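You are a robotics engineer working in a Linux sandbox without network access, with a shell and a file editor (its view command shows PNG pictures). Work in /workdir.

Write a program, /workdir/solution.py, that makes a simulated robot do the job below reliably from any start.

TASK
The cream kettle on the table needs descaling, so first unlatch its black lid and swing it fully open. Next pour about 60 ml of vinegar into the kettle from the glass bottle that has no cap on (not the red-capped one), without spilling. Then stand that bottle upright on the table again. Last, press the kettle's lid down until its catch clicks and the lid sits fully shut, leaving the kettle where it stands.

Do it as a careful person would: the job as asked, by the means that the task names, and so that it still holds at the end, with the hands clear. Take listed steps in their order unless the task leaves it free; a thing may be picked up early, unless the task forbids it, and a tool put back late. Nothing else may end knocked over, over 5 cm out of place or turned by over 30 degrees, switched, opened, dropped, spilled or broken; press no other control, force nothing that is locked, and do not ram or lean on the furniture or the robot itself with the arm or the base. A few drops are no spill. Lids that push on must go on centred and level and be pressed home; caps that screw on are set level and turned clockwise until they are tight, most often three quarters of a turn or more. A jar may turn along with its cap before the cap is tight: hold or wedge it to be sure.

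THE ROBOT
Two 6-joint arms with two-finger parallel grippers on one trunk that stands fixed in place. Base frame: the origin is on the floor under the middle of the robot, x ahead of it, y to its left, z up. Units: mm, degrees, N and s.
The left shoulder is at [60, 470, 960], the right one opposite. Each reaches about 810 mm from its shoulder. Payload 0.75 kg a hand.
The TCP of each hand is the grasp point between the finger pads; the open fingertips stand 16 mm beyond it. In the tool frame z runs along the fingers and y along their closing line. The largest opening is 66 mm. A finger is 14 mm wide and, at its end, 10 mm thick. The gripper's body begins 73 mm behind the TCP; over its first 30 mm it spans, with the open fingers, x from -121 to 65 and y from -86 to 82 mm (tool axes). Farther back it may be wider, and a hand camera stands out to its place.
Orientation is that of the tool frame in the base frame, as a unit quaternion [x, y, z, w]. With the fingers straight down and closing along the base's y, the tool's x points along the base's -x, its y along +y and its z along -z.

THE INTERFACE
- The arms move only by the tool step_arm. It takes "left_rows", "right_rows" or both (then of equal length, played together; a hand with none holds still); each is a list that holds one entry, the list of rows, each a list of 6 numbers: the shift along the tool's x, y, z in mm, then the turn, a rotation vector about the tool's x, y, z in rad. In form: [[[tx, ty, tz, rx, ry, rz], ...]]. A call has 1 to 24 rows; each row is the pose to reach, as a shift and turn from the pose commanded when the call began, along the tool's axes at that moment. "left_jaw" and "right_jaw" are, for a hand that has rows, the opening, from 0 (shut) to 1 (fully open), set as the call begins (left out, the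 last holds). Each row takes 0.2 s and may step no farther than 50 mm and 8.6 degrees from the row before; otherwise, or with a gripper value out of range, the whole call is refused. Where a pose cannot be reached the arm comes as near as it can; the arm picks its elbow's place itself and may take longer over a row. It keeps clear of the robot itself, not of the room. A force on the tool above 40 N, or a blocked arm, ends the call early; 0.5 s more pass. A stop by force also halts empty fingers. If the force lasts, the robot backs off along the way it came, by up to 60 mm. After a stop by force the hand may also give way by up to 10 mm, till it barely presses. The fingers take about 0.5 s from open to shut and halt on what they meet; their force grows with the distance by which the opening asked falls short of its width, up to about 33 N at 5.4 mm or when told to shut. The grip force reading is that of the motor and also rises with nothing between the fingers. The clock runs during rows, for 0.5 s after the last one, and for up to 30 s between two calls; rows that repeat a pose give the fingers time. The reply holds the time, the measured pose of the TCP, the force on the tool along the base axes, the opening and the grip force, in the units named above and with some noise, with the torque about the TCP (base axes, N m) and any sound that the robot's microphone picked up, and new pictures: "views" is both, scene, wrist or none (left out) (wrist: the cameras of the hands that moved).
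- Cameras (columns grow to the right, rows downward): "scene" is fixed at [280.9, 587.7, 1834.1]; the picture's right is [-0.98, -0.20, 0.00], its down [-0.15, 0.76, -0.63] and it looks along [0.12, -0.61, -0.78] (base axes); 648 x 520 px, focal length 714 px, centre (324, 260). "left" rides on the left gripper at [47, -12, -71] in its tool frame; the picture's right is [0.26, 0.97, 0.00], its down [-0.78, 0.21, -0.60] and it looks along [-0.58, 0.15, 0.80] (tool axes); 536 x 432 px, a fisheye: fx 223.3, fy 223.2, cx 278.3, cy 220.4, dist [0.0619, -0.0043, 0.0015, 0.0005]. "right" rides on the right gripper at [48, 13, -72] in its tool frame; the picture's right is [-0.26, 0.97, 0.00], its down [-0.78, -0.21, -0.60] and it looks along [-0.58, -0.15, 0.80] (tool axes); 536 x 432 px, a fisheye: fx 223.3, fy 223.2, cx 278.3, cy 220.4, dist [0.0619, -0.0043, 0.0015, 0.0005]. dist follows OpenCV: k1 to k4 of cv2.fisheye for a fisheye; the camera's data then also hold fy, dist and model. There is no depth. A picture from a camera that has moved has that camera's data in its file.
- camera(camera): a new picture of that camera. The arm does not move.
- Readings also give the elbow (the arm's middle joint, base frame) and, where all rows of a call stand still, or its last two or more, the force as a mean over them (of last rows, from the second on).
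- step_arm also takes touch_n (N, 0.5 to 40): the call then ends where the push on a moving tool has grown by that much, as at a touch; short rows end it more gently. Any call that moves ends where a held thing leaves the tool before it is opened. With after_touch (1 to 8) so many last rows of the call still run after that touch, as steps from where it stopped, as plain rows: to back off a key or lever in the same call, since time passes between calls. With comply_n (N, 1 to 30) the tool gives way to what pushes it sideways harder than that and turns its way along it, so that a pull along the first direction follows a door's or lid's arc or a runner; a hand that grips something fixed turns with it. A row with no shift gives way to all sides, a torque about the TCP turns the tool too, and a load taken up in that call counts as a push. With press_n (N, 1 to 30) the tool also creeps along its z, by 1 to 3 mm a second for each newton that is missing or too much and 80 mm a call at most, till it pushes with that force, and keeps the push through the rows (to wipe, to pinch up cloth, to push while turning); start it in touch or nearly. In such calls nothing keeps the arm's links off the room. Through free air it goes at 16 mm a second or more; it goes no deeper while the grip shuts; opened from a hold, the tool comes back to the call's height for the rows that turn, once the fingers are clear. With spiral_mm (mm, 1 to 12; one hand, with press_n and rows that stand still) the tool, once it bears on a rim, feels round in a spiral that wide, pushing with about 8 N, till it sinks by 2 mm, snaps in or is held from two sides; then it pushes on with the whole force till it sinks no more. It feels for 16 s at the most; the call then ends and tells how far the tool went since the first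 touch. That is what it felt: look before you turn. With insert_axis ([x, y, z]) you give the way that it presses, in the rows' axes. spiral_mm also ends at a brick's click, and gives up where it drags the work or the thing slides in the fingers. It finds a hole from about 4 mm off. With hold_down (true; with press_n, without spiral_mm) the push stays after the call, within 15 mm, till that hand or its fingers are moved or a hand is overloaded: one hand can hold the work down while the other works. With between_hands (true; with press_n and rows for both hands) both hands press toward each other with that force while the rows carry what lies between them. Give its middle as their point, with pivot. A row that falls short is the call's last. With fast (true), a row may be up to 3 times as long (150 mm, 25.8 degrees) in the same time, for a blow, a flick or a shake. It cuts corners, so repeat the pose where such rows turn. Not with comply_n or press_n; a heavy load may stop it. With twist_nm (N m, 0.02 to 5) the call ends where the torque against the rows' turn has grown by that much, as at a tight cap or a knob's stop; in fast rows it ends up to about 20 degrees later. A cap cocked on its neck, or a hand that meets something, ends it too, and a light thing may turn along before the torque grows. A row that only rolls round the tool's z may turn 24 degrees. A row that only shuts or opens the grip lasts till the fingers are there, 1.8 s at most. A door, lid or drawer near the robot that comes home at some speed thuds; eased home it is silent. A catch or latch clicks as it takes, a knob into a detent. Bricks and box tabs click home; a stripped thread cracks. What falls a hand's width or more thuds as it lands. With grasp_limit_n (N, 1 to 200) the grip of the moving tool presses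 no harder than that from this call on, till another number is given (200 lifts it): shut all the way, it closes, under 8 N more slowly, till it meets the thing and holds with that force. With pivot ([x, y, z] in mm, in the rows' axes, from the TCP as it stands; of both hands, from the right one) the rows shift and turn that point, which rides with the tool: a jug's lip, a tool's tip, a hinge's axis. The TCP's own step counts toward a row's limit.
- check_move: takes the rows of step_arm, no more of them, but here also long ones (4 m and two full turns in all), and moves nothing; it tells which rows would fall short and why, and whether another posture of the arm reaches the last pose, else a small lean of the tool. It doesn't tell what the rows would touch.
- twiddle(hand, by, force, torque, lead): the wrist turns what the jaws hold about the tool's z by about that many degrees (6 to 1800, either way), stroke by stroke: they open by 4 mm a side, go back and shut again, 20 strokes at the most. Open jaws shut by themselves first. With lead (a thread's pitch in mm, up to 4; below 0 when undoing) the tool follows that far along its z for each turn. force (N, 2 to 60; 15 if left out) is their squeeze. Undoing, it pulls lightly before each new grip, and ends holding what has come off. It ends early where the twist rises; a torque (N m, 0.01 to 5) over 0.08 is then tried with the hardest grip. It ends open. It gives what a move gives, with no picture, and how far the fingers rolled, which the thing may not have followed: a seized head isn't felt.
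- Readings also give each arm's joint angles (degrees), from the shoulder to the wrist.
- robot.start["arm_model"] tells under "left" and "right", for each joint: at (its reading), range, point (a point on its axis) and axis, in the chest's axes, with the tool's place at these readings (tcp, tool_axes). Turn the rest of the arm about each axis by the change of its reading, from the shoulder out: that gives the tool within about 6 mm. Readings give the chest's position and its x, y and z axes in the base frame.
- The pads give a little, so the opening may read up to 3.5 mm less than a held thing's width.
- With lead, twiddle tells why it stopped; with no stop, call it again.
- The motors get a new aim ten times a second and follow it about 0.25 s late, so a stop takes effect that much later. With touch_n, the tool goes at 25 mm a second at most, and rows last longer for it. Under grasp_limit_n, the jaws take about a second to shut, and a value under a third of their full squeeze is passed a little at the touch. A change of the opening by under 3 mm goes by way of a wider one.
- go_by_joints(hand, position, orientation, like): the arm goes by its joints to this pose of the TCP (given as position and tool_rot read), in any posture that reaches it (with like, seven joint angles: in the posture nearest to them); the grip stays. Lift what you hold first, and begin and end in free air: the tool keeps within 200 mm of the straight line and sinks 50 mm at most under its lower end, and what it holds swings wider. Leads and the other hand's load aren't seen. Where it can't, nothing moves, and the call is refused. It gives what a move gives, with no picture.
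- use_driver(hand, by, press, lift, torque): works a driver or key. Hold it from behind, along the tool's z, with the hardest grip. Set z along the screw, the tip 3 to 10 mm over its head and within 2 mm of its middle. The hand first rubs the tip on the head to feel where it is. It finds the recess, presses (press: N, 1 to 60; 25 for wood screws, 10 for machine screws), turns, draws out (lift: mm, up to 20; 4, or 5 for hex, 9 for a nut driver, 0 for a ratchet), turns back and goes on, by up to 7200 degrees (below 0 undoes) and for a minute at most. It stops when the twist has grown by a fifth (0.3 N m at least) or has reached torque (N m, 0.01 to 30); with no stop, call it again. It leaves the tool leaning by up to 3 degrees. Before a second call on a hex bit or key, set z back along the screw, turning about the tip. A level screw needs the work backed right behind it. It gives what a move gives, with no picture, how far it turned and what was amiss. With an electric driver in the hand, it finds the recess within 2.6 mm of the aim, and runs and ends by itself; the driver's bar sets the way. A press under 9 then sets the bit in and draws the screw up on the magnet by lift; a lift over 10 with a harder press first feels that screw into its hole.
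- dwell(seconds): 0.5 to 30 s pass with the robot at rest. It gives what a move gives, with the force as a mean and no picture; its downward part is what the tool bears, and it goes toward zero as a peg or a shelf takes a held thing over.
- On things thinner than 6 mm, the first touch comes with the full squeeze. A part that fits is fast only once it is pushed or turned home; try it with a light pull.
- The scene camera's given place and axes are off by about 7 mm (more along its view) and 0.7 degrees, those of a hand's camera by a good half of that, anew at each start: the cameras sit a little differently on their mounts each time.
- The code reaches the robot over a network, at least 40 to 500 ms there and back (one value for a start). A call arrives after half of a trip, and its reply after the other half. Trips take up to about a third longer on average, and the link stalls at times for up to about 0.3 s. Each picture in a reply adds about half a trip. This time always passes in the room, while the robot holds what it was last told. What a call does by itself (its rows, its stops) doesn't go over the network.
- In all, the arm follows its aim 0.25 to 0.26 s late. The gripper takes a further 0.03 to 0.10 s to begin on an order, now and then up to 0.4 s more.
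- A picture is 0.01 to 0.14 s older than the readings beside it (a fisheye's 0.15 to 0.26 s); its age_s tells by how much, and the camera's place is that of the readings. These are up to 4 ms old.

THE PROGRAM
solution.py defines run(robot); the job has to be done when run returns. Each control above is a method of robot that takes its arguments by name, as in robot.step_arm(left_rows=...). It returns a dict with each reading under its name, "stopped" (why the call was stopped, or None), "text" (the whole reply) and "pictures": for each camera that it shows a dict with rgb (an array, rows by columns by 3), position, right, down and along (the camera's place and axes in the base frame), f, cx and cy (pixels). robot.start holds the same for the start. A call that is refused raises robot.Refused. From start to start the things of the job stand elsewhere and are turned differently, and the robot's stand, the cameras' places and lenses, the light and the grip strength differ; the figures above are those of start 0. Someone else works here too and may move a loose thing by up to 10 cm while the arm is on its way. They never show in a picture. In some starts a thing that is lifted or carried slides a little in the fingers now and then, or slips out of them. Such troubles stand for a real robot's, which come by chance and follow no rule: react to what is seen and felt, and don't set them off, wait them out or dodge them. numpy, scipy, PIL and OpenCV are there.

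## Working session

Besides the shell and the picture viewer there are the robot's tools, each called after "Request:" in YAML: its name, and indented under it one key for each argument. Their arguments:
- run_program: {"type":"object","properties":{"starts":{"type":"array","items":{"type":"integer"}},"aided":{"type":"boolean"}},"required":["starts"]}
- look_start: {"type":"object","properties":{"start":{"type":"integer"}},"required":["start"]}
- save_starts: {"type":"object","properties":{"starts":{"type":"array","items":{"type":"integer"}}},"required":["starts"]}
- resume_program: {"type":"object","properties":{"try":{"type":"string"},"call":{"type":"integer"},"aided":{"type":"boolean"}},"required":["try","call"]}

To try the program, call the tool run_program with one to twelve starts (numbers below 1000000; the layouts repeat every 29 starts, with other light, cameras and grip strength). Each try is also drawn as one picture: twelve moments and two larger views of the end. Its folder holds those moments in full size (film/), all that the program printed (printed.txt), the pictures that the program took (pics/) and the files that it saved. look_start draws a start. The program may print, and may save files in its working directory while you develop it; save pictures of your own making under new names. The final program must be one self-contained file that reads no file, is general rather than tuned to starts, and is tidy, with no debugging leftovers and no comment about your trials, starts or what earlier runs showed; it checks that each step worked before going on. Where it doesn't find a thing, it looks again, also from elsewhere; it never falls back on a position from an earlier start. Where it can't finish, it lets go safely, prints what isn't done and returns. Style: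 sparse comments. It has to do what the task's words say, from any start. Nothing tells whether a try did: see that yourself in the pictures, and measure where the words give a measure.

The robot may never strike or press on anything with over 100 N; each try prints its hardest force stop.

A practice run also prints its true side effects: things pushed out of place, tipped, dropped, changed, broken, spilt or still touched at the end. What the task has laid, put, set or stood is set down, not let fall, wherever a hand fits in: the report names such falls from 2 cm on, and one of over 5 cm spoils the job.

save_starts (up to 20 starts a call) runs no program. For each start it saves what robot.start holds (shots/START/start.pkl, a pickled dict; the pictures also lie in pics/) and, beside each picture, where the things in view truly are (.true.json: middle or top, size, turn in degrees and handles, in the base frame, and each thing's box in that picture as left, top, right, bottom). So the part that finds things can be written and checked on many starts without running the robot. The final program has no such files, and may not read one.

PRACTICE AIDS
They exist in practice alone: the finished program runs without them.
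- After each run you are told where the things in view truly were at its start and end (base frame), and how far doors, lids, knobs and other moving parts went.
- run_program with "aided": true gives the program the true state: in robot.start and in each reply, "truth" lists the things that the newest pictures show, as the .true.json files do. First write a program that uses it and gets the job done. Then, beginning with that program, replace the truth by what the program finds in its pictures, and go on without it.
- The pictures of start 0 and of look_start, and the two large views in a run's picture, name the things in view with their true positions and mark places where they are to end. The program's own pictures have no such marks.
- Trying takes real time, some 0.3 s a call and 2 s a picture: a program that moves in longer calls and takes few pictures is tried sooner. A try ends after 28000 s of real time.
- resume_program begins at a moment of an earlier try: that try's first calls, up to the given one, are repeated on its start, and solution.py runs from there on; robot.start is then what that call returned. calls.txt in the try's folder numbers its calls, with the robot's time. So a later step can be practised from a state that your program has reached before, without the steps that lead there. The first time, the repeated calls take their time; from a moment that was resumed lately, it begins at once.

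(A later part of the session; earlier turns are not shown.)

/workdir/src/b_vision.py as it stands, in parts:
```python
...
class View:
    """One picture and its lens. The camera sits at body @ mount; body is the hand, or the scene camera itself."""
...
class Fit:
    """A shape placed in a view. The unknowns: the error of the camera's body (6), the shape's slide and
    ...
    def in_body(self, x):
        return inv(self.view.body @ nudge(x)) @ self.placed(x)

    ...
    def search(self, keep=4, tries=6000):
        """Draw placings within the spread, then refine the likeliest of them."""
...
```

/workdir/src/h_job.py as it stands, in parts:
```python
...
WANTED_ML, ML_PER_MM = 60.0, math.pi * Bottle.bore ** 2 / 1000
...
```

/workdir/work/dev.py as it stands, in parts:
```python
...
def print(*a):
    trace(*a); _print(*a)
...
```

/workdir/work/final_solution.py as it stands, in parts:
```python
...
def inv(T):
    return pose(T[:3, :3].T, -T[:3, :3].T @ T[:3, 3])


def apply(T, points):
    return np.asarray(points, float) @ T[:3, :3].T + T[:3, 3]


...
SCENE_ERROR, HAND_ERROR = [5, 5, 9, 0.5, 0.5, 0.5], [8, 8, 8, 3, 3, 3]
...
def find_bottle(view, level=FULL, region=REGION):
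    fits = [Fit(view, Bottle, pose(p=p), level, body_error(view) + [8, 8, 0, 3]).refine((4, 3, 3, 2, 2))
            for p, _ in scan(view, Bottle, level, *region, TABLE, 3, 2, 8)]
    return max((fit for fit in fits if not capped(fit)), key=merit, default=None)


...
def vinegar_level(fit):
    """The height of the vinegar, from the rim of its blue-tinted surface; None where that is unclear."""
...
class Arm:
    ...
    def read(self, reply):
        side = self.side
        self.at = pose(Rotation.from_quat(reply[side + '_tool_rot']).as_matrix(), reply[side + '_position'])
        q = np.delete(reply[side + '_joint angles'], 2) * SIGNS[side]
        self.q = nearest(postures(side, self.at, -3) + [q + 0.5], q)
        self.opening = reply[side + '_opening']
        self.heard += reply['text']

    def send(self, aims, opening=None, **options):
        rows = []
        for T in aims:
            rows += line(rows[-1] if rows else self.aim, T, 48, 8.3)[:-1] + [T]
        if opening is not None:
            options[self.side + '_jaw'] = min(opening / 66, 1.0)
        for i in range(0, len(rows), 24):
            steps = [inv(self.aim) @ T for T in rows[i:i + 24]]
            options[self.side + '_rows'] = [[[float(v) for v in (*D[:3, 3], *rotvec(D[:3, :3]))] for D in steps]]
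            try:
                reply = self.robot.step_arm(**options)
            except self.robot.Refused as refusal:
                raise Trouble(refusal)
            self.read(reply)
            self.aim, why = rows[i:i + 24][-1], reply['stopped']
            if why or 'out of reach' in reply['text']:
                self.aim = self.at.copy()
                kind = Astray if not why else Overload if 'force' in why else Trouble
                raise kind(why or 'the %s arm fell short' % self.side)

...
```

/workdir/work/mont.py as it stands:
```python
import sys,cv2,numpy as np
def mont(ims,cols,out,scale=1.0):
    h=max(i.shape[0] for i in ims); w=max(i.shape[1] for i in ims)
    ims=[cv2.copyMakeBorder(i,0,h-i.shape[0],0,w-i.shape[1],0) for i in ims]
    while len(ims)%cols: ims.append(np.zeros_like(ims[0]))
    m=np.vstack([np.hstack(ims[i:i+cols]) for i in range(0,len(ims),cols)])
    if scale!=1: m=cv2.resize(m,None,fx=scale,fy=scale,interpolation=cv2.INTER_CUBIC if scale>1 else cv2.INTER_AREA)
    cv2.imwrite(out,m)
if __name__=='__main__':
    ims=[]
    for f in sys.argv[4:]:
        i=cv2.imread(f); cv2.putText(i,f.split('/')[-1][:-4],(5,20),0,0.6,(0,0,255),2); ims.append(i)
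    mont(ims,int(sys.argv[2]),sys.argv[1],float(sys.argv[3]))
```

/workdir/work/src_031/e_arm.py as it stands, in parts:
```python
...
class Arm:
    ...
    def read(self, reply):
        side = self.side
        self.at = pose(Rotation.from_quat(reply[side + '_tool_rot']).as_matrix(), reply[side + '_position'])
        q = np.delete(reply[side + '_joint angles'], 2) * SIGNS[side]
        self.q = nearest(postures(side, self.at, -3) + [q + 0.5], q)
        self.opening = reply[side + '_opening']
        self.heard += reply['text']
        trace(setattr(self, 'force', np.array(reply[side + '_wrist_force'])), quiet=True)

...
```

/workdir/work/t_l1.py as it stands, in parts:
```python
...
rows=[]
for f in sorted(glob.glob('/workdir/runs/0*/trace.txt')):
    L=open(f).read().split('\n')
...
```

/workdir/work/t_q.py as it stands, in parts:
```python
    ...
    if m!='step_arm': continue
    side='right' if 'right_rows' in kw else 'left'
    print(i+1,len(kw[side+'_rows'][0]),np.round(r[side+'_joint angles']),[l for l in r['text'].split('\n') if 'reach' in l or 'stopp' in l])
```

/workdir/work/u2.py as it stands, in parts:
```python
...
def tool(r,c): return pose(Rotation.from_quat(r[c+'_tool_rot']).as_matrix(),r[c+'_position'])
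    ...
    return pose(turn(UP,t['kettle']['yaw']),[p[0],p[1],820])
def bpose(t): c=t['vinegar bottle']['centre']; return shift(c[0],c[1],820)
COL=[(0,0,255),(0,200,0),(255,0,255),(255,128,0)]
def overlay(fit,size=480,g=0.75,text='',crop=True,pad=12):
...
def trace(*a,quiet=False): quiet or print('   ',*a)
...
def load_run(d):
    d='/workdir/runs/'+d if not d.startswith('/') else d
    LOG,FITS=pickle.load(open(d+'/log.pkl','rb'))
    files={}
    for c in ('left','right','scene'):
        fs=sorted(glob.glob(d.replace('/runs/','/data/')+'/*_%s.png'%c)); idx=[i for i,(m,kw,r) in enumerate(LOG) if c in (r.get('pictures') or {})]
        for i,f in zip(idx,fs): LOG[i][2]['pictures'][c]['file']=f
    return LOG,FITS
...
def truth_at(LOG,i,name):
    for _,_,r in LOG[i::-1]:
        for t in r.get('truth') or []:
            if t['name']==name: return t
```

View /workdir/work/v4.jpg

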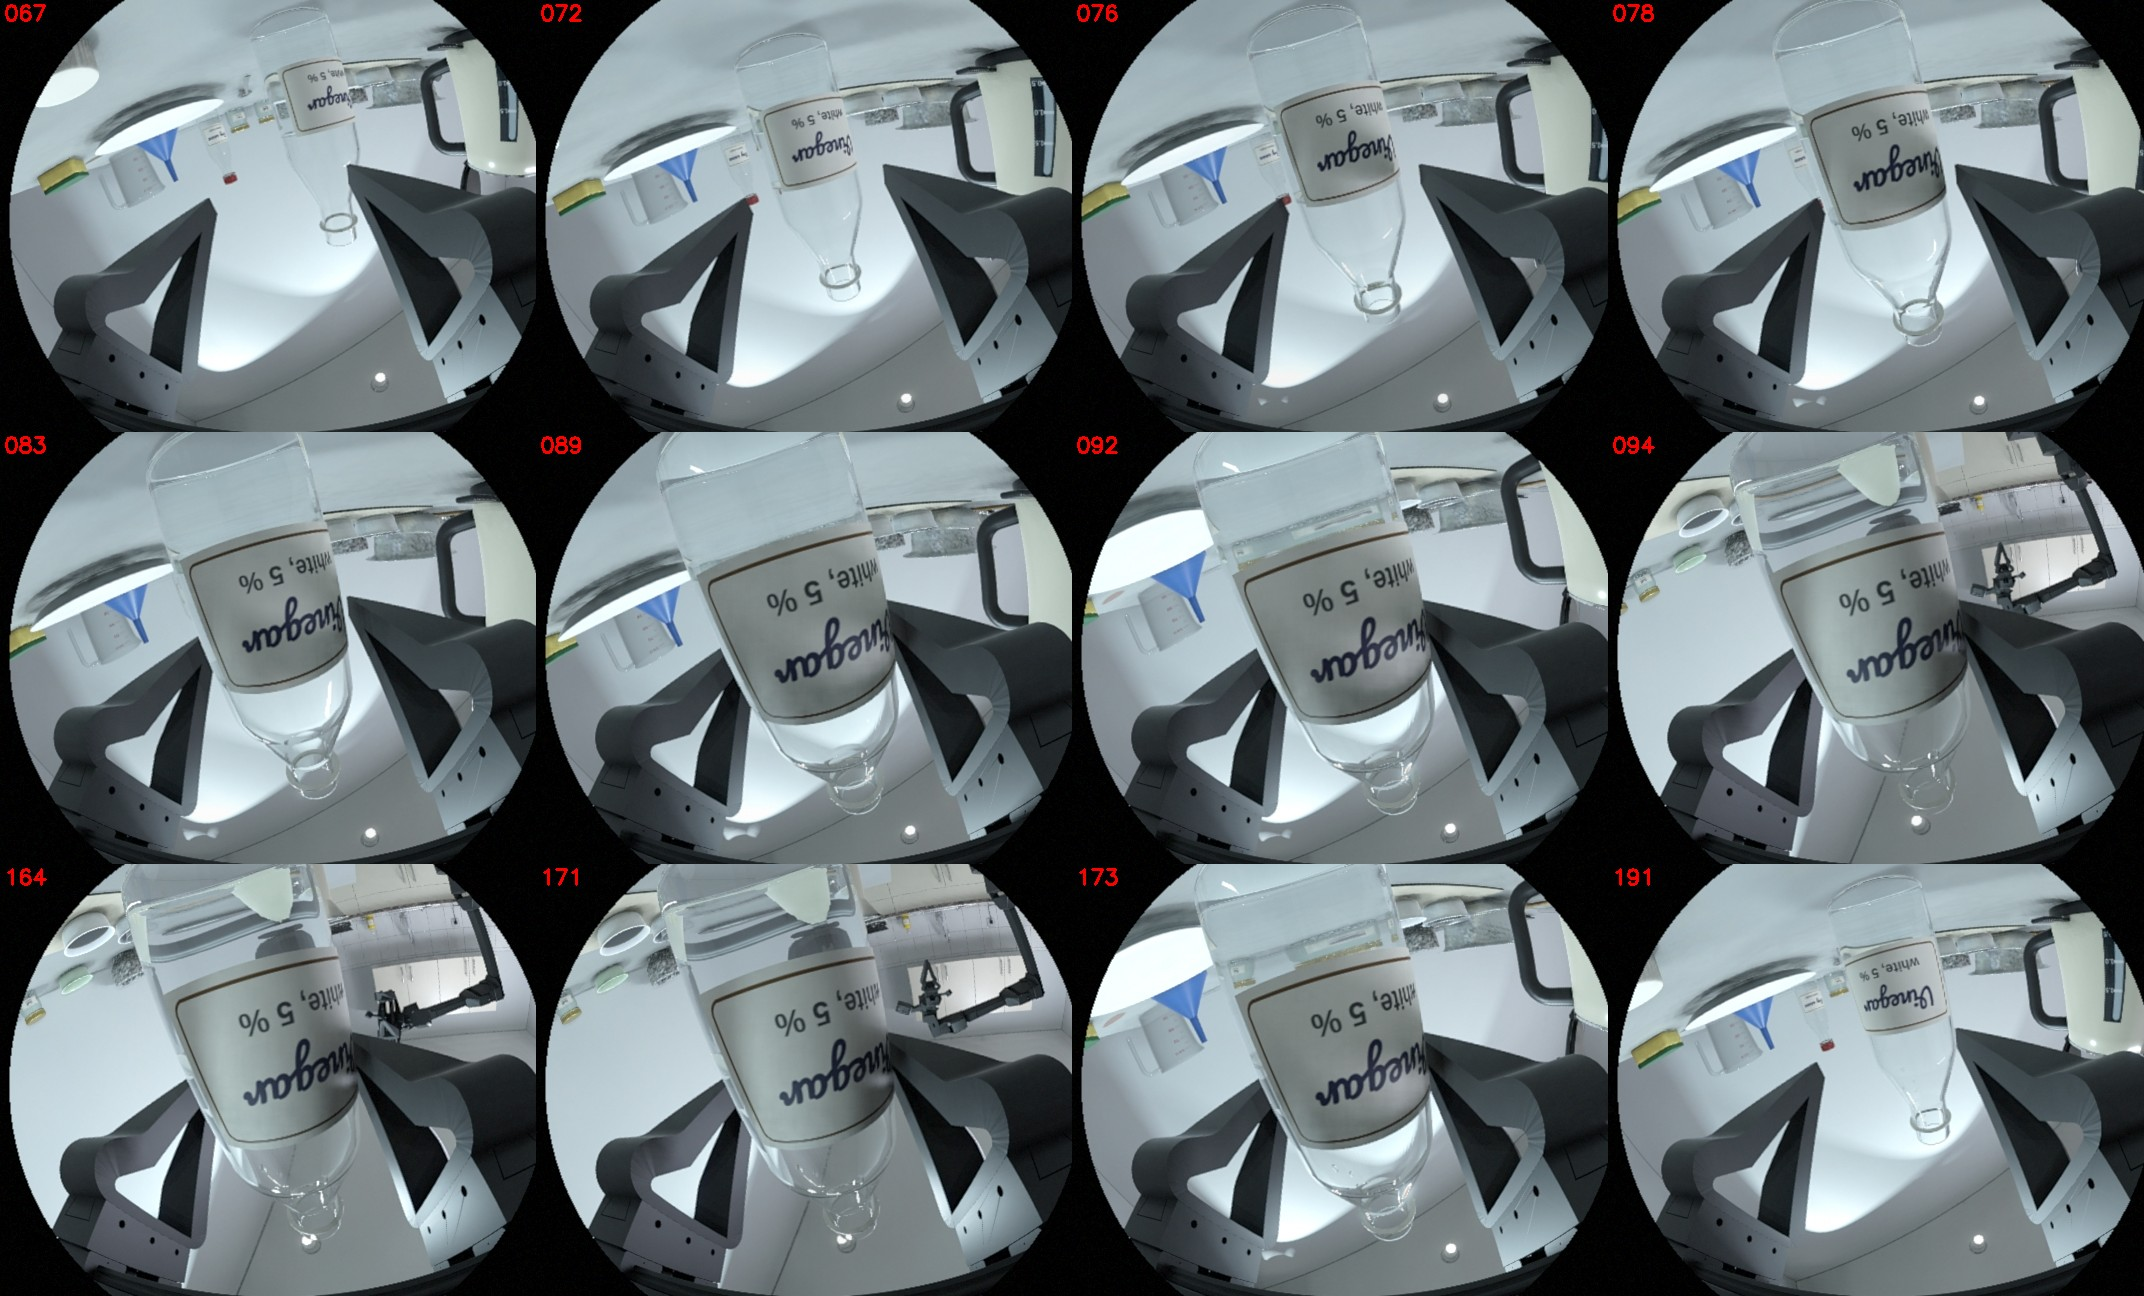

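```bash
cd /workdir/work && cat > t_r1.py <<'EOF'
from u2 import *
import re
for d in sorted(glob.glob('/workdir/runs/03[0-2]_*')):
    LOG,FITS=pickle.load(open(d+'/log.pkl','rb'))
    for l in open(d+'/trace.txt'):
        m=re.match(r'#(\d+) \d+s set down (\S+)',l)
        if not m: continue
        i=int(m[1])-1; side='right' if 'right_rows' in LOG[i][1] else 'left'
        T0=tool(LOG[i][2],side); seq=[]
        j=i+1
        while LOG[j][0]=='step_arm':
            seq.append((inv(T0)@tool(LOG[j][2],side))[:3,3].round(1)); j+=1
        before=truth_at(LOG,i,'vinegar bottle'); after=truth_at(LOG,j+3,'vinegar bottle')
        F=[F for F in FITS if F['call']==j and F['tag']=='track']
        held=None
        if F:
            f=Fit.__new__(Fit); f.view=type('V',(),dict(body=F[0]['body'],mount=F[0]['mount'])); f.start=F[0]['start']; f.x=F[0]['x']
            held=apply(f.in_body(f.x),[0,0,75]).round(1)
        print(os.path.basename(d),m[2],'F',np.round(T0[:3,:3].T@LOG[i][2][side+'_wrist_force']),'|',*seq,'| seen',held,'| dyaw',after['yaw']-before['yaw'],'dp',np.subtract(after['centre'],before['centre']),'tilt',before['tilt'])
EOF
python t_r1.py | sed 's/  */ /g'
```

```text
030_start116 -4 F [-11. -0. -10.] | [-0.1 -0.1 0.2] [-0.2 -0.2 0.3] [ 6. -1. -33.1] [ 8.9 -1.4 -87.8] | seen [ 8.6 0.8 82.6] | dyaw 0.0 dp [ 2. 1. -1.] tilt 1
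030_start119 -10 F [ -8. -1. -16.] | [-0. 0.2 0.2] [-0. 0.2 0.1] [ 3.5 0.8 -33.8] [ 3.5 0.9 -87.4] | seen [-0.3 0.8 82.9] | dyaw 0.0 dp [-1. 1. -1.] tilt 0
030_start121 -7 F [-10. 2. -11.] | [-0.1 0. -0. ] [ 0.1 -0.2 -0.2] [ 4.7 -0. -34.9] [ 6.9 -0.5 -90.6] | seen [-11.4 -5.8 84.7] | dyaw 0.0 dp [0. 0. 0.] tilt 0
030_start122 -10 F [-14. 9. -13.] | [ 0.1 -0.1 0.1] [ 0.3 -0.2 0.3] [ 4.6 1.4 -32.8] [ 5.1 2.5 -86.9] | seen [19.7 0. 85.3] | dyaw 0.0 dp [ 0. 0. -1.] tilt 0
030_start122 -7 F [-10. 5. -9.] | [ 0.1 0.4 -0.1] [ 0.1 0.5 -0.2] [ 4.9 2.8 -34.4] [ 5.7 2.3 -88.7] | seen [17. -1.8 89.5] | dyaw 1.0 dp [ 0. 0. -1.] tilt 0
030_start123 -4 F [-10. -1. -11.] | [-0. 0.1 0.2] [1.1 0.1 0.3] [ 5.6 0.4 -34.6] [ 5.3 1.5 -90.6] | seen [-5.4 -5.9 85. ] | dyaw 0.0 dp [ 1. 0. -1.] tilt 1
030_start124 -43 F [ -8. 0. -11.] | [-0.3 -0.2 0. ] [-0.7 -0.1 0.2] [ -1.2 -0.7 -33.7] [ -0.1 -0.3 -88.8] | seen [ 3.8 -2.5 78.5] | dyaw 0.0 dp [-4. -3. -1.] tilt 3
030_start124 -13 F [-9. 1. -4.] | [-0.2 0.2 -0. ] [-0.7 -1.3 -0.2] [ 4.7 -0.3 -33.5] [ 7.9 -1.3 -88.4] | seen [ 8.6 -1.3 84.7] | dyaw 0.0 dp [ 1. 1. -1.] tilt 1
030_start124 -10 F [ -7. 1. -10.] | [-0.2 -0.1 0.5] [-0.1 0. 0.8] [ 4.2 -0.3 -32.4] [ 5.6 0.3 -86.9] | seen [17.1 -2.8 88.3] | dyaw 0.0 dp [ 2. 2. -1.] tilt 2
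030_start124 2 F [-10. 1. -8.] | [-0.1 0.2 0.2] [-0.8 0. 0.3] [ 5.3 1.6 -34.4] [ 7.6 1.6 -89. ] | seen [30.8 -4.4 91.2] | dyaw 0.0 dp [ 2. 3. -1.] tilt 2
030_start124 -13 F [-9. 1. -5.] | [-0.2 0. -0. ] [-1. -0.1 0.1] [ 5.4 0.6 -34.2] [ 6.9 1. -88.1] | seen [ 6.8 -3.9 83.6] | dyaw 0.0 dp [ 2. 1. -1.] tilt 1
030_start125 -10 F [ -8. -1. -11.] | [0.1 0.3 0.4] [ 0.4 -1.1 0.3] [ 4. -1.6 -34. ] [ 6.6 -1. -88.3] | seen [-3.9 -1.3 84.5] | dyaw 1.0 dp [ 0. 1. -1.] tilt 0
030_start127 -7 F [ -8. 0. -13.] | [-0. -0. 0.2] [-1.5 -0.1 0.4] [ 3.6 -0.5 -35. ] [ 7.7 -1.1 -89.5] | seen [13.7 3.7 93.9] | dyaw 0.0 dp [ 2. 2. -1.] tilt 1
031_start128 -7 F [-10. -2. -10.] | [-0.1 0.1 0.2] [-0. 0.1 0.2] [ 6.3 0.4 -34. ] [ 9. 0.5 -89.4] | seen [-11.3 0.2 82.2] | dyaw 0.0 dp [ 1. 1. -1.] tilt 0
031_start129 -7 F [ -8. 1. -13.] | [-0. -0.1 0.2] [-0. -0.4 0.2] [ 5.7 1.2 -34.1] [ 7.6 2.5 -88.4] | seen [-8.1 -8. 82. ] | dyaw 0.0 dp [ 0. -1. -1.] tilt 1
031_start132 -7 F [-10. 1. -13.] | [-0.2 0. 0.1] [-0.7 1.4 0.1] [ 5.6 2.8 -33.4] [ 7.7 3.4 -88.8] | seen [10.8 -8.3 83.7] | dyaw 0.0 dp [-1. -1. -1.] tilt 1
031_start132 -7 F [-13. 1. -10.] | [-0.1 -0.1 0.1] [-0.1 -0.1 0.1] [ 5.7 0.7 -35.1] [ 7. 1. -90.2] | seen [ 1.3 -6. 93.1] | dyaw 0.0 dp [ 1. 1. -1.] tilt 1
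031_start134 -7 F [-18. 5. -12.] | [-0. 0. 0.1] [-0. 0.1 0.1] [ 1.7 0.8 -34.3] [ 1. 2.5 -88. ] | seen [ 2.5 -6.2 83.9] | dyaw 0.0 dp [-1. 0. -1.] tilt 0
031_start136 -7 F [-10. -0. -13.] | [0.3 0.8 0.3] [0.1 0.9 0.3] [ 3.1 2.4 -34.2] [ 4. 1.6 -88.3] | seen [16.9 -3.8 89.4] | dyaw 1.0 dp [ 0. 1. -1.] tilt 1
031_start138 -7 F [-14. -2. -6.] | [ 0. 0.1 -0.1] [ 0.2 -0.3 -0.3] [ 2.7 -1.4 -34.8] [ 2.8 -3.1 -88.7] | seen [-1.6 7.3 85.5] | dyaw 0.0 dp [ 0. 0. -1.] tilt 0
031_start151 -7 F [-10. 4. -8.] | [ 0. -0.1 0.3] [ 0.8 -0.4 0.6] [ 5.3 0.2 -31.4] [ 4.2 2.4 -85.7] | seen [-0.8 -1.1 82.5] | dyaw 0.0 dp [ 0. 0. -1.] tilt 0
032_start130 -7 F [-10. 2. -15.] | [ 0.1 -0.1 0.1] [ 0.2 -0.1 -0. ] [ 6.1 -0. -35. ] [ 6.9 -0. -90.1] | seen [-4.4 1.6 87.4] | dyaw 0.0 dp [ 0. 0. -1.] tilt 0
032_start131 -7 F [ -6. 1. -16.] | [-0.1 0. 0.1] [-0.3 0. 0.2] [ 6.3 0.2 -33.5] [ 8.9 0.2 -87.5] | seen [-4. 1.1 82. ] | dyaw 0.0 dp [ 0. 0. -1.] tilt 0
032_start133 -7 F [-8. -0. -3.] | [-0.1 -0. -0. ] [-0.2 0. 0.1] [ 6.2 -0.2 -33.5] [ 8.5 -0.9 -88.2] | seen [20.1 1.2 94. ] | dyaw 0.0 dp [ 1. 1. -1.] tilt 0
032_start133 -4 F [-10. 1. -13.] | [-0.1 -0. -0. ] [-0.3 -0.7 0.2] [ 5.4 -0.9 -33.8] [ 6.6 -0.6 -89. ] | seen [19. -0.2 85.4] | dyaw 0.0 dp [0. 0. 0.] tilt 0
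032_start135 -7 F [-11. 1. -13.] | [-0.1 0.1 0. ] [-1. 0.1 0.2] [ 3.7 0.7 -31.6] [ 6.6 0.5 -86.3] | seen [13.3 -6.4 85.2] | dyaw 0.0 dp [ 1. 0. -1.] tilt 0
032_start137 -4 F [ -9. -1. -11.] | [-0.1 0.1 0.1] [-1.4 -0.1 0.6] [ 3.4 -0.3 -32.4] [ 4.1 0.3 -85.3] | seen [15.8 5. 86.9] | dyaw 0.0 dp [ 0. 1. -1.] tilt 0
032_start139 -4 F [-11. 1. -9.] | [-0.2 -0.1 -0.3] [ 0. -0.1 -0.3] [ 6.6 0.7 -35.7] [ 8.2 0.7 -90.4] | seen [13.7 -3.1 86.3] | dyaw 0.0 dp [ 0. 0. -1.] tilt 0
032_start139 -4 F [-10. -0. -12.] | [-0. -0.1 0.1] [ 0.2 -0.1 -0.1] [ 6.4 0.9 -34.8] [ 9.1 1.5 -89.5] | seen [13.4 -3.9 86.8] | dyaw 0.0 dp [ 1. 0. -1.] tilt 1
032_start139 -4 F [-10. 2. -12.] | [-0. -0. 0.1] [0. 0. 0.] [ 5.5 1.2 -34.5] [ 7.8 0. -89.5] | seen [19.5 -2.2 91.8] | dyaw 0.0 dp [ 0. 0. -1.] tilt 0
032_start140 -4 F [-10. 2. -11.] | [-0. 0.2 0.2] [-0.1 -1.3 0.1] [ 6.4 -2.2 -33.4] [ 7.6 -2.9 -89.2] | seen [ 4.5 9.2 88.1] | dyaw 0.0 dp [ 0. 0. -1.] tilt 0
032_start141 -7 F [ -5. -1. -16.] | [-0. -0. 0.1] [-0.1 -0.2 0.2] [ 5.7 -0.2 -33.3] [ 8.6 0.7 -87.5] | seen [-6. 8.1 83.7] | dyaw 0.0 dp [ 1. 0. -1.] tilt 0
032_start153 -7 F [ -8. 1. -14.] | [-0.1 -0. 0.2] [-0.4 0.1 0.4] [ 5.6 1.1 -33.8] [ 9.3 -0. -88. ] | seen [-9.4 -2.6 80.5] | dyaw 0.0 dp [ 0. 0. -1.] tilt 0
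```

```bash
cd /workdir/work && cat > chk.py <<'EOF'
from u2 import *
import builtins
from multiprocessing import Pool
cv2.setNumThreads(1)
def trace(*a,**k): pass
def view_of(png):
    p=json.load(open(png[:-4]+'.json')); p['rgb']=np.array(Image.open(png).convert('RGB')); return View(p)
def level(v):
    f=max((find_bottle(v,lv) for lv in (55,80)),key=merit)
    g=Fit(v,Bottle,f.place,-1,SCENE_ERROR+[3,3,0,0]).search()
    return f,vinegar_level(g)
def one(d):
    fs=sorted(glob.glob(d+'/pics/*_scene.png')); (f0,l0),(f1,l1)=[level(view_of(f)) for f in (fs[0],fs[-1])]
    said=open(d+'/printed.txt').read().strip().split('\n')[-1]
    print(os.path.basename(d),'outline %.1f -> %.1f: %.0f ml'%(f0.setting,f1.setting,(f0.setting-f1.setting)*ML_PER_MM),'| tint',l0 and round(l0,1),l1 and round(l1,1),l0 and l1 and '%.0f ml'%((l0-l1)*ML_PER_MM),'|',said,flush=True)
    ims=[overlay(f,330,text=os.path.basename(d)[9:]+' %.0f'%f.setting) for f in (f0,f1)]
    return np.hstack([cv2.copyMakeBorder(i,0,max(0,330-i.shape[0]),0,max(0,190-i.shape[1]),0)[:330,:190] for i in ims])
if __name__=='__main__':
    ds=sorted(glob.glob('/workdir/runs/%s_start*'%sys.argv[1]))
    with Pool() as p: ims=p.map(one,ds)
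    ims+=[ims[0]*0]*(-len(ims)%5)
    cv2.imwrite('v4.jpg',np.vstack([np.hstack(ims[i:i+5]) for i in range(0,len(ims),5)]),[1,92])
EOF
export OMP_NUM_THREADS=1 OPENBLAS_NUM_THREADS=1; python chk.py 033
cat > /workdir/solution.py <<'EOF'
def run(robot):
    for r in (robot.start, robot.camera(camera='scene'), robot.camera(camera='right'), robot.dwell(seconds=0.5)):
        print([t for t in r.get('truth') or [] if t['name'] == 'vinegar bottle'], r.get('right_position'), r.get('right_tool_rot'), r.get('right_opening'), r.get('right_wrist_force'))
EOF
```

```text
    level steps 0.617 0.052 0.25
    level steps 0.627 0.031 0.25
033_start144 outline 81.6 -> 55.4: 59 ml | tint 81.9 55.4 60 ml | Done; poured about 59 ml.
    level steps 0.685 0.017 0.33
    level steps 0.413 0.215 0.33
033_start142 outline 80.6 -> 54.7: 59 ml | tint 80.8 55.2 58 ml | Done; poured about 59 ml.
    level steps 0.652 0.06 0.25
    level steps 0.595 0.076 0.25
033_start203 outline 80.6 -> 54.9: 59 ml | tint 81.1 55.2 59 ml | Done; poured about 61 ml.
    level steps 0.481 0.026 0.75
    level steps 0.665 0.082 0.38
033_start143 outline 81.2 -> 55.5: 58 ml | tint 81.0 55.4 58 ml | Done; poured about 59 ml.
    level steps 0.441 0.06 0.67
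    level steps 0.446 0.228 0.0
033_start204 outline 80.3 -> 53.6: 61 ml | tint 93.1 15.3 177 ml | Done; poured about 59 ml.
    level steps 0.655 0.057 0.62
    level steps 0.597 0.021 0.58
033_start206 outline 80.4 -> 54.2: 59 ml | tint 80.4 54.4 59 ml | Done; poured about 60 ml.
    level steps 0.397 0.098 0.42
    level steps 0.421 0.049 0.29
033_start205 outline 80.6 -> 54.9: 58 ml | tint 80.9 55.3 58 ml | Done; poured about 55 ml.
    level steps 0.891 0.121 0.0
    level steps 0.62 0.167 0.0
033_start207 outline 81.8 -> 54.7: 61 ml | tint 83.1 54.6 65 ml | Done; poured about 61 ml.
    level steps 0.441 0.088 0.0
    level steps 0.375 0.162 0.0
033_start208 outline 79.7 -> 54.4: 58 ml | tint 78.4 50.1 64 ml | Done; poured about 60 ml.
    level steps 0.673 0.055 0.21
    level steps 0.663 0.058 0.17
033_start210 outline 80.6 -> 52.0: 65 ml | tint 80.5 50.6 68 ml | Done; poured about 64 ml.
```

View /workdir/work/v4.jpg

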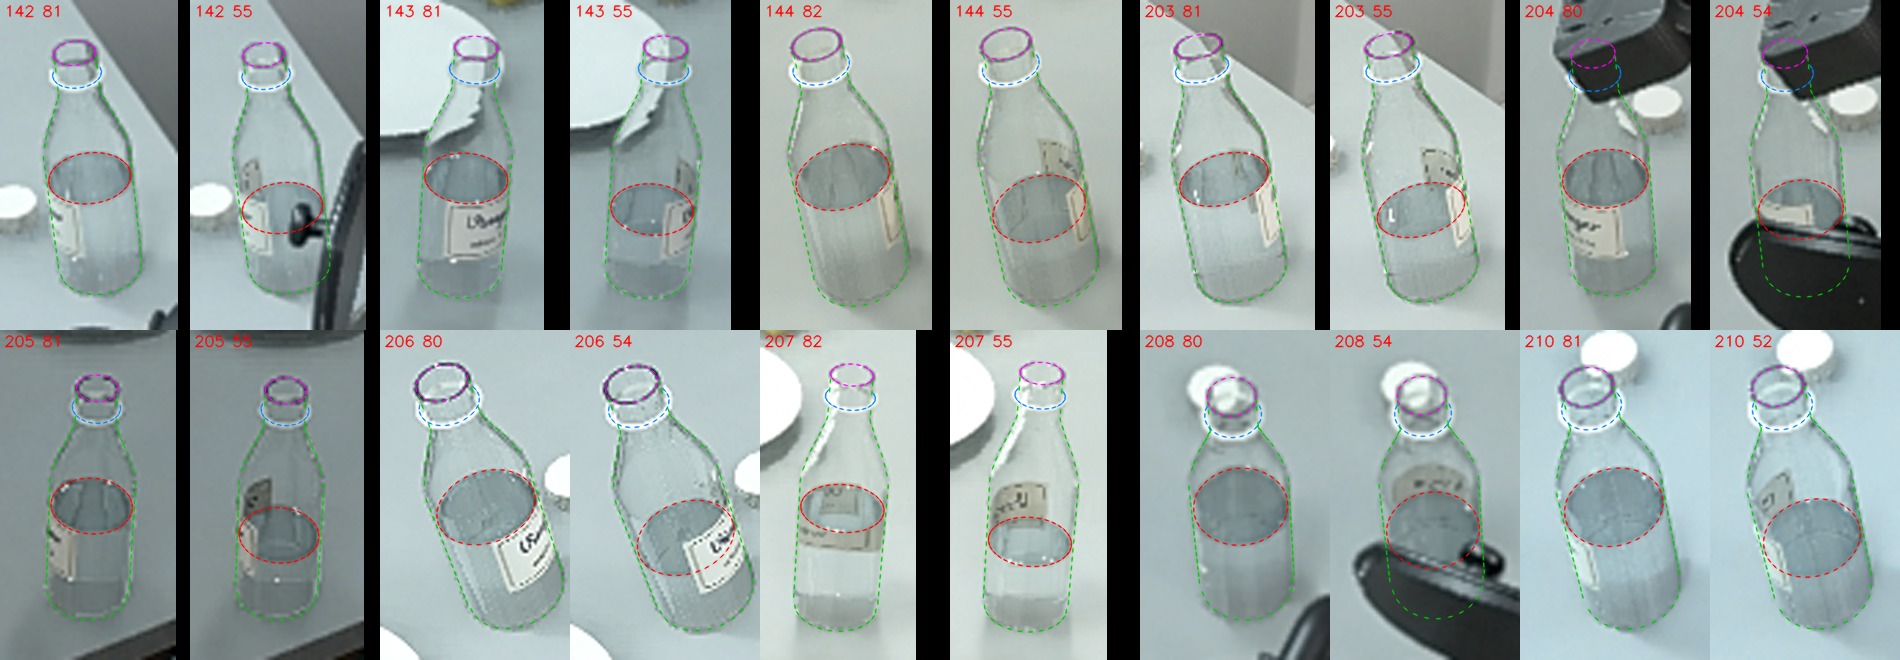

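Request:
resume_program:
  try: "033_start143"
  call: 156
  aided: true

```text
start 143: the program ran to its end; ended at 391 s after 3 calls; force stops 0; side effects: vinegar is still touched; picture: runs/034_start143/film.png
truly, at the start (base frame, mm): kettle lid middle [465.0, 97.0, 1019.0], turned to -0.0 degrees (shut 0.0, open 82.0); vinegar bottle middle [495.0, -214.0, 911.0], turned -97.0 degrees; kettle middle [493.0, 90.0, 918.0], turned -13.0 degrees; work table top [730.0, 150.0, 820.0], turned -90.0 degrees; lid middle [450.0, -350.0, 828.0], turned -90.0 degrees
truly, at the end (base frame, mm): kettle lid middle [514.0, 88.0, 1076.0], turned to 81.8 degrees (shut 0.0, open 82.0); vinegar bottle middle [496.0, -213.0, 912.0], turned -100.0 degrees; kettle middle [492.0, 91.0, 918.0], turned -10.0 degrees; work table top [730.0, 150.0, 820.0], turned -90.0 degrees; lid middle [450.0, -350.0, 828.0], turned -90.0 degrees; right table drawer middle [521.0, -165.0, 721.0], slid to 0.0 (shut 0.0, open 320.0); kettle switch middle [499.0, -8.0, 842.0], turned to 0.0 degrees (shut 0.0, open 14.0); teaspoon middle [710.0, -195.0, 827.0], turned 10.0 degrees; side plate middle [695.0, -340.0, 830.0], turned -90.0 degrees; small bowl middle [776.0, 24.0, 845.0], turned 92.0 degrees; sponge middle [730.0, -530.0, 836.0]; funnel middle [880.0, -380.0, 882.0], turned -50.0 degrees; sauce bottle middle [910.0, -250.0, 911.0], turned -102.0 degrees; chopping board middle [778.0, 85.0, 822.0], turned 92.0 degrees; lid middle [910.0, -250.0, 998.0], turned -102.0 degrees
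truly, parts that move: kettle lid turns from 0 (shut) to 82 (open) degrees: -0 at the start, -0 to 82 on the way, 81.8 at the end; left table drawer slides from 0 (shut) to 320 (open) mm: 0 at the start, 0 to 0 on the way, 0 at the end; kettle switch turns from 0 (shut) to 14 (open) degrees: -0 at the start, -0 to -0 on the way, 0 at the end; right table drawer slides from 0 (shut) to 320 (open) mm: 0 at the start, 0 to 0 on the way, 0 at the end
[{'name': 'vinegar bottle', 'centre': [496.0, -213.0, 912.0], 'size': [58.0, 58.0, 183.0], 'yaw': -100.0, 'tilt': 2, 'foot_top_z': [820.0, 1004.0]}] [491.8, -179.8, 892.8] [-0.219, 0.733, 0.164, 0.623] 57.0 [-2.4, 0.2, -2.8]
[{'name': 'vinegar bottle', 'centre': [496.0, -213.0, 912.0], 'size': [58.0, 58.0, 183.0], 'yaw': -100.0, 'tilt': 2, 'foot_top_z': [820.0, 1004.0]}] None None None None
[{'name': 'vinegar bottle', 'centre': [496.0, -213.0, 912.0], 'size': [58.0, 58.0, 183.0], 'yaw': -100.0, 'tilt': 2, 'foot_top_z': [820.0, 1004.0]}] None None None None
[{'name': 'vinegar bottle', 'centre': [496.0, -213.0, 912.0], 'size': [58.0, 58.0, 183.0], 'yaw': -100.0, 'tilt': 2, 'foot_top_z': [820.0, 1004.0]}] [491.8, -179.8, 892.8] [-0.219, 0.733, 0.164, 0.623] 57.0 [-3.0, -0.5, -2.8]
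```

```bash
cd /workdir && cp work/solution_033.py solution.py && cmp solution.py work/final_solution.py && echo same && wc solution.py && ls && ls work | head -100
```

```text
same
 1733 10796 82051 solution.py
__pycache__
data
pics
runs
shots
solution.py
src
src_old
start0
work
__pycache__
b0.png
b1.png
base.py
build.sh
bundle.py
cal_f.py
cal_f2.py
cal_f3.py
cal_f4.py
cal_k.py
chk.py
d1.npy
d2.npy
dev.py
diag_pour.py
e1.py
e2.py
e3.py
e4.py
e5.py
e6.py
edge.py
final.py
final_solution.py
fing.pkl
g1.py
g2.py
g3.py
g5_1.7.pkl
g6.pkl
g_l.py
g_set.py
g_t.py
g_u.py
g_v.py
gauges.pkl
gauges2.pkl
h1.pkl
k0.png
k1.png
k1.py
k2.py
k3.jpg
k3.py
k4.py
k5.py
k6.py
k7.py
keep.sh
kin.py
kmodel.py
kp.pkl
l2.pkl
l_f.py
l_p.py
l_set.py
l_t.py
lidf.pkl
lids.pkl
lint.py
m0.png
m1.png
m2.png
m3.png
m4.png
m5.png
mont.py
o1.txt
o2.txt
p.sh
plot.py
r_rel.py
r_rel2.py
r_tr.py
s.sh
solid.py
solution_018.py
solution_033.py
src_017
src_018
src_022
src_031
summ.py
t1.py
t2.py
t3.py
t4.py
t5.py
t6.py
t7.py
t_aim.py
t_cal.py
t_drag.py
t_false.py
t_g2.py
t_g3.py
t_g4.py
t_g5.py
t_g6.py
```

```bash
cd /workdir && ls runs | tail -8 && ls runs/033* | head -30 && cat work/s.sh work/keep.sh
```

```text
033_start203
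033_start204
033_start205
033_start206
033_start207
033_start208
033_start210
034_start143
runs/033_start142:
calls.txt
film
film.png
pics
printed.txt
solution.py

runs/033_start143:
calls.txt
film
film.png
pics
printed.txt
solution.py

runs/033_start144:
calls.txt
film
film.png
pics
printed.txt
solution.py

runs/033_start203:
calls.txt
film
film.png
pics
printed.txt
#!/bin/bash
# one-screen summary per try of a run
for d in $(ls -d /workdir/runs/$1_start* | sort -t t -k3 -n); do echo "== $(basename $d)"
grep -E "Trouble|STOPPED|Traceback|Error|Not done|FINAL" $(ls $d/trace.txt 2>/dev/null || ls $d/printed.txt) | cut -c1-150
grep -E "lid plan|pour plan" $(ls $d/trace.txt 2>/dev/null || ls $d/printed.txt) | sed -e 's/^#[0-9]* [0-9]*s //; s/\([0-9]\.[0-9]\)[0-9]*/\1/g; s/  */ /g' | tr '\n' ';'; echo
grep -E "GAUGED|POURING" $(ls $d/trace.txt 2>/dev/null || ls $d/printed.txt) | sed -e 's/.*GAUGED \([0-9.]*\) mm, \([-0-9.]*\) ml.*/[\1mm \2ml]/; s/.*POURING [0-9.]* read \([0-9.]*\) true ([0-9]*, [0-9.]*, \([0-9.]*\),.*/\1(\2)/; s/.*POURING \([0-9.]*\) .*/\1/' | tr '\n' ' '; echo
done
#!/bin/bash
# keep a copy of each run's pictures outside runs/
mkdir -p /workdir/data; for d in /workdir/runs/*/; do n=$(basename $d); if [ -d $d/pics ] && [ ! -d /workdir/data/$n ]; then mkdir /workdir/data/$n; cp $d/pics/*.png /workdir/data/$n/; fi; done
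```

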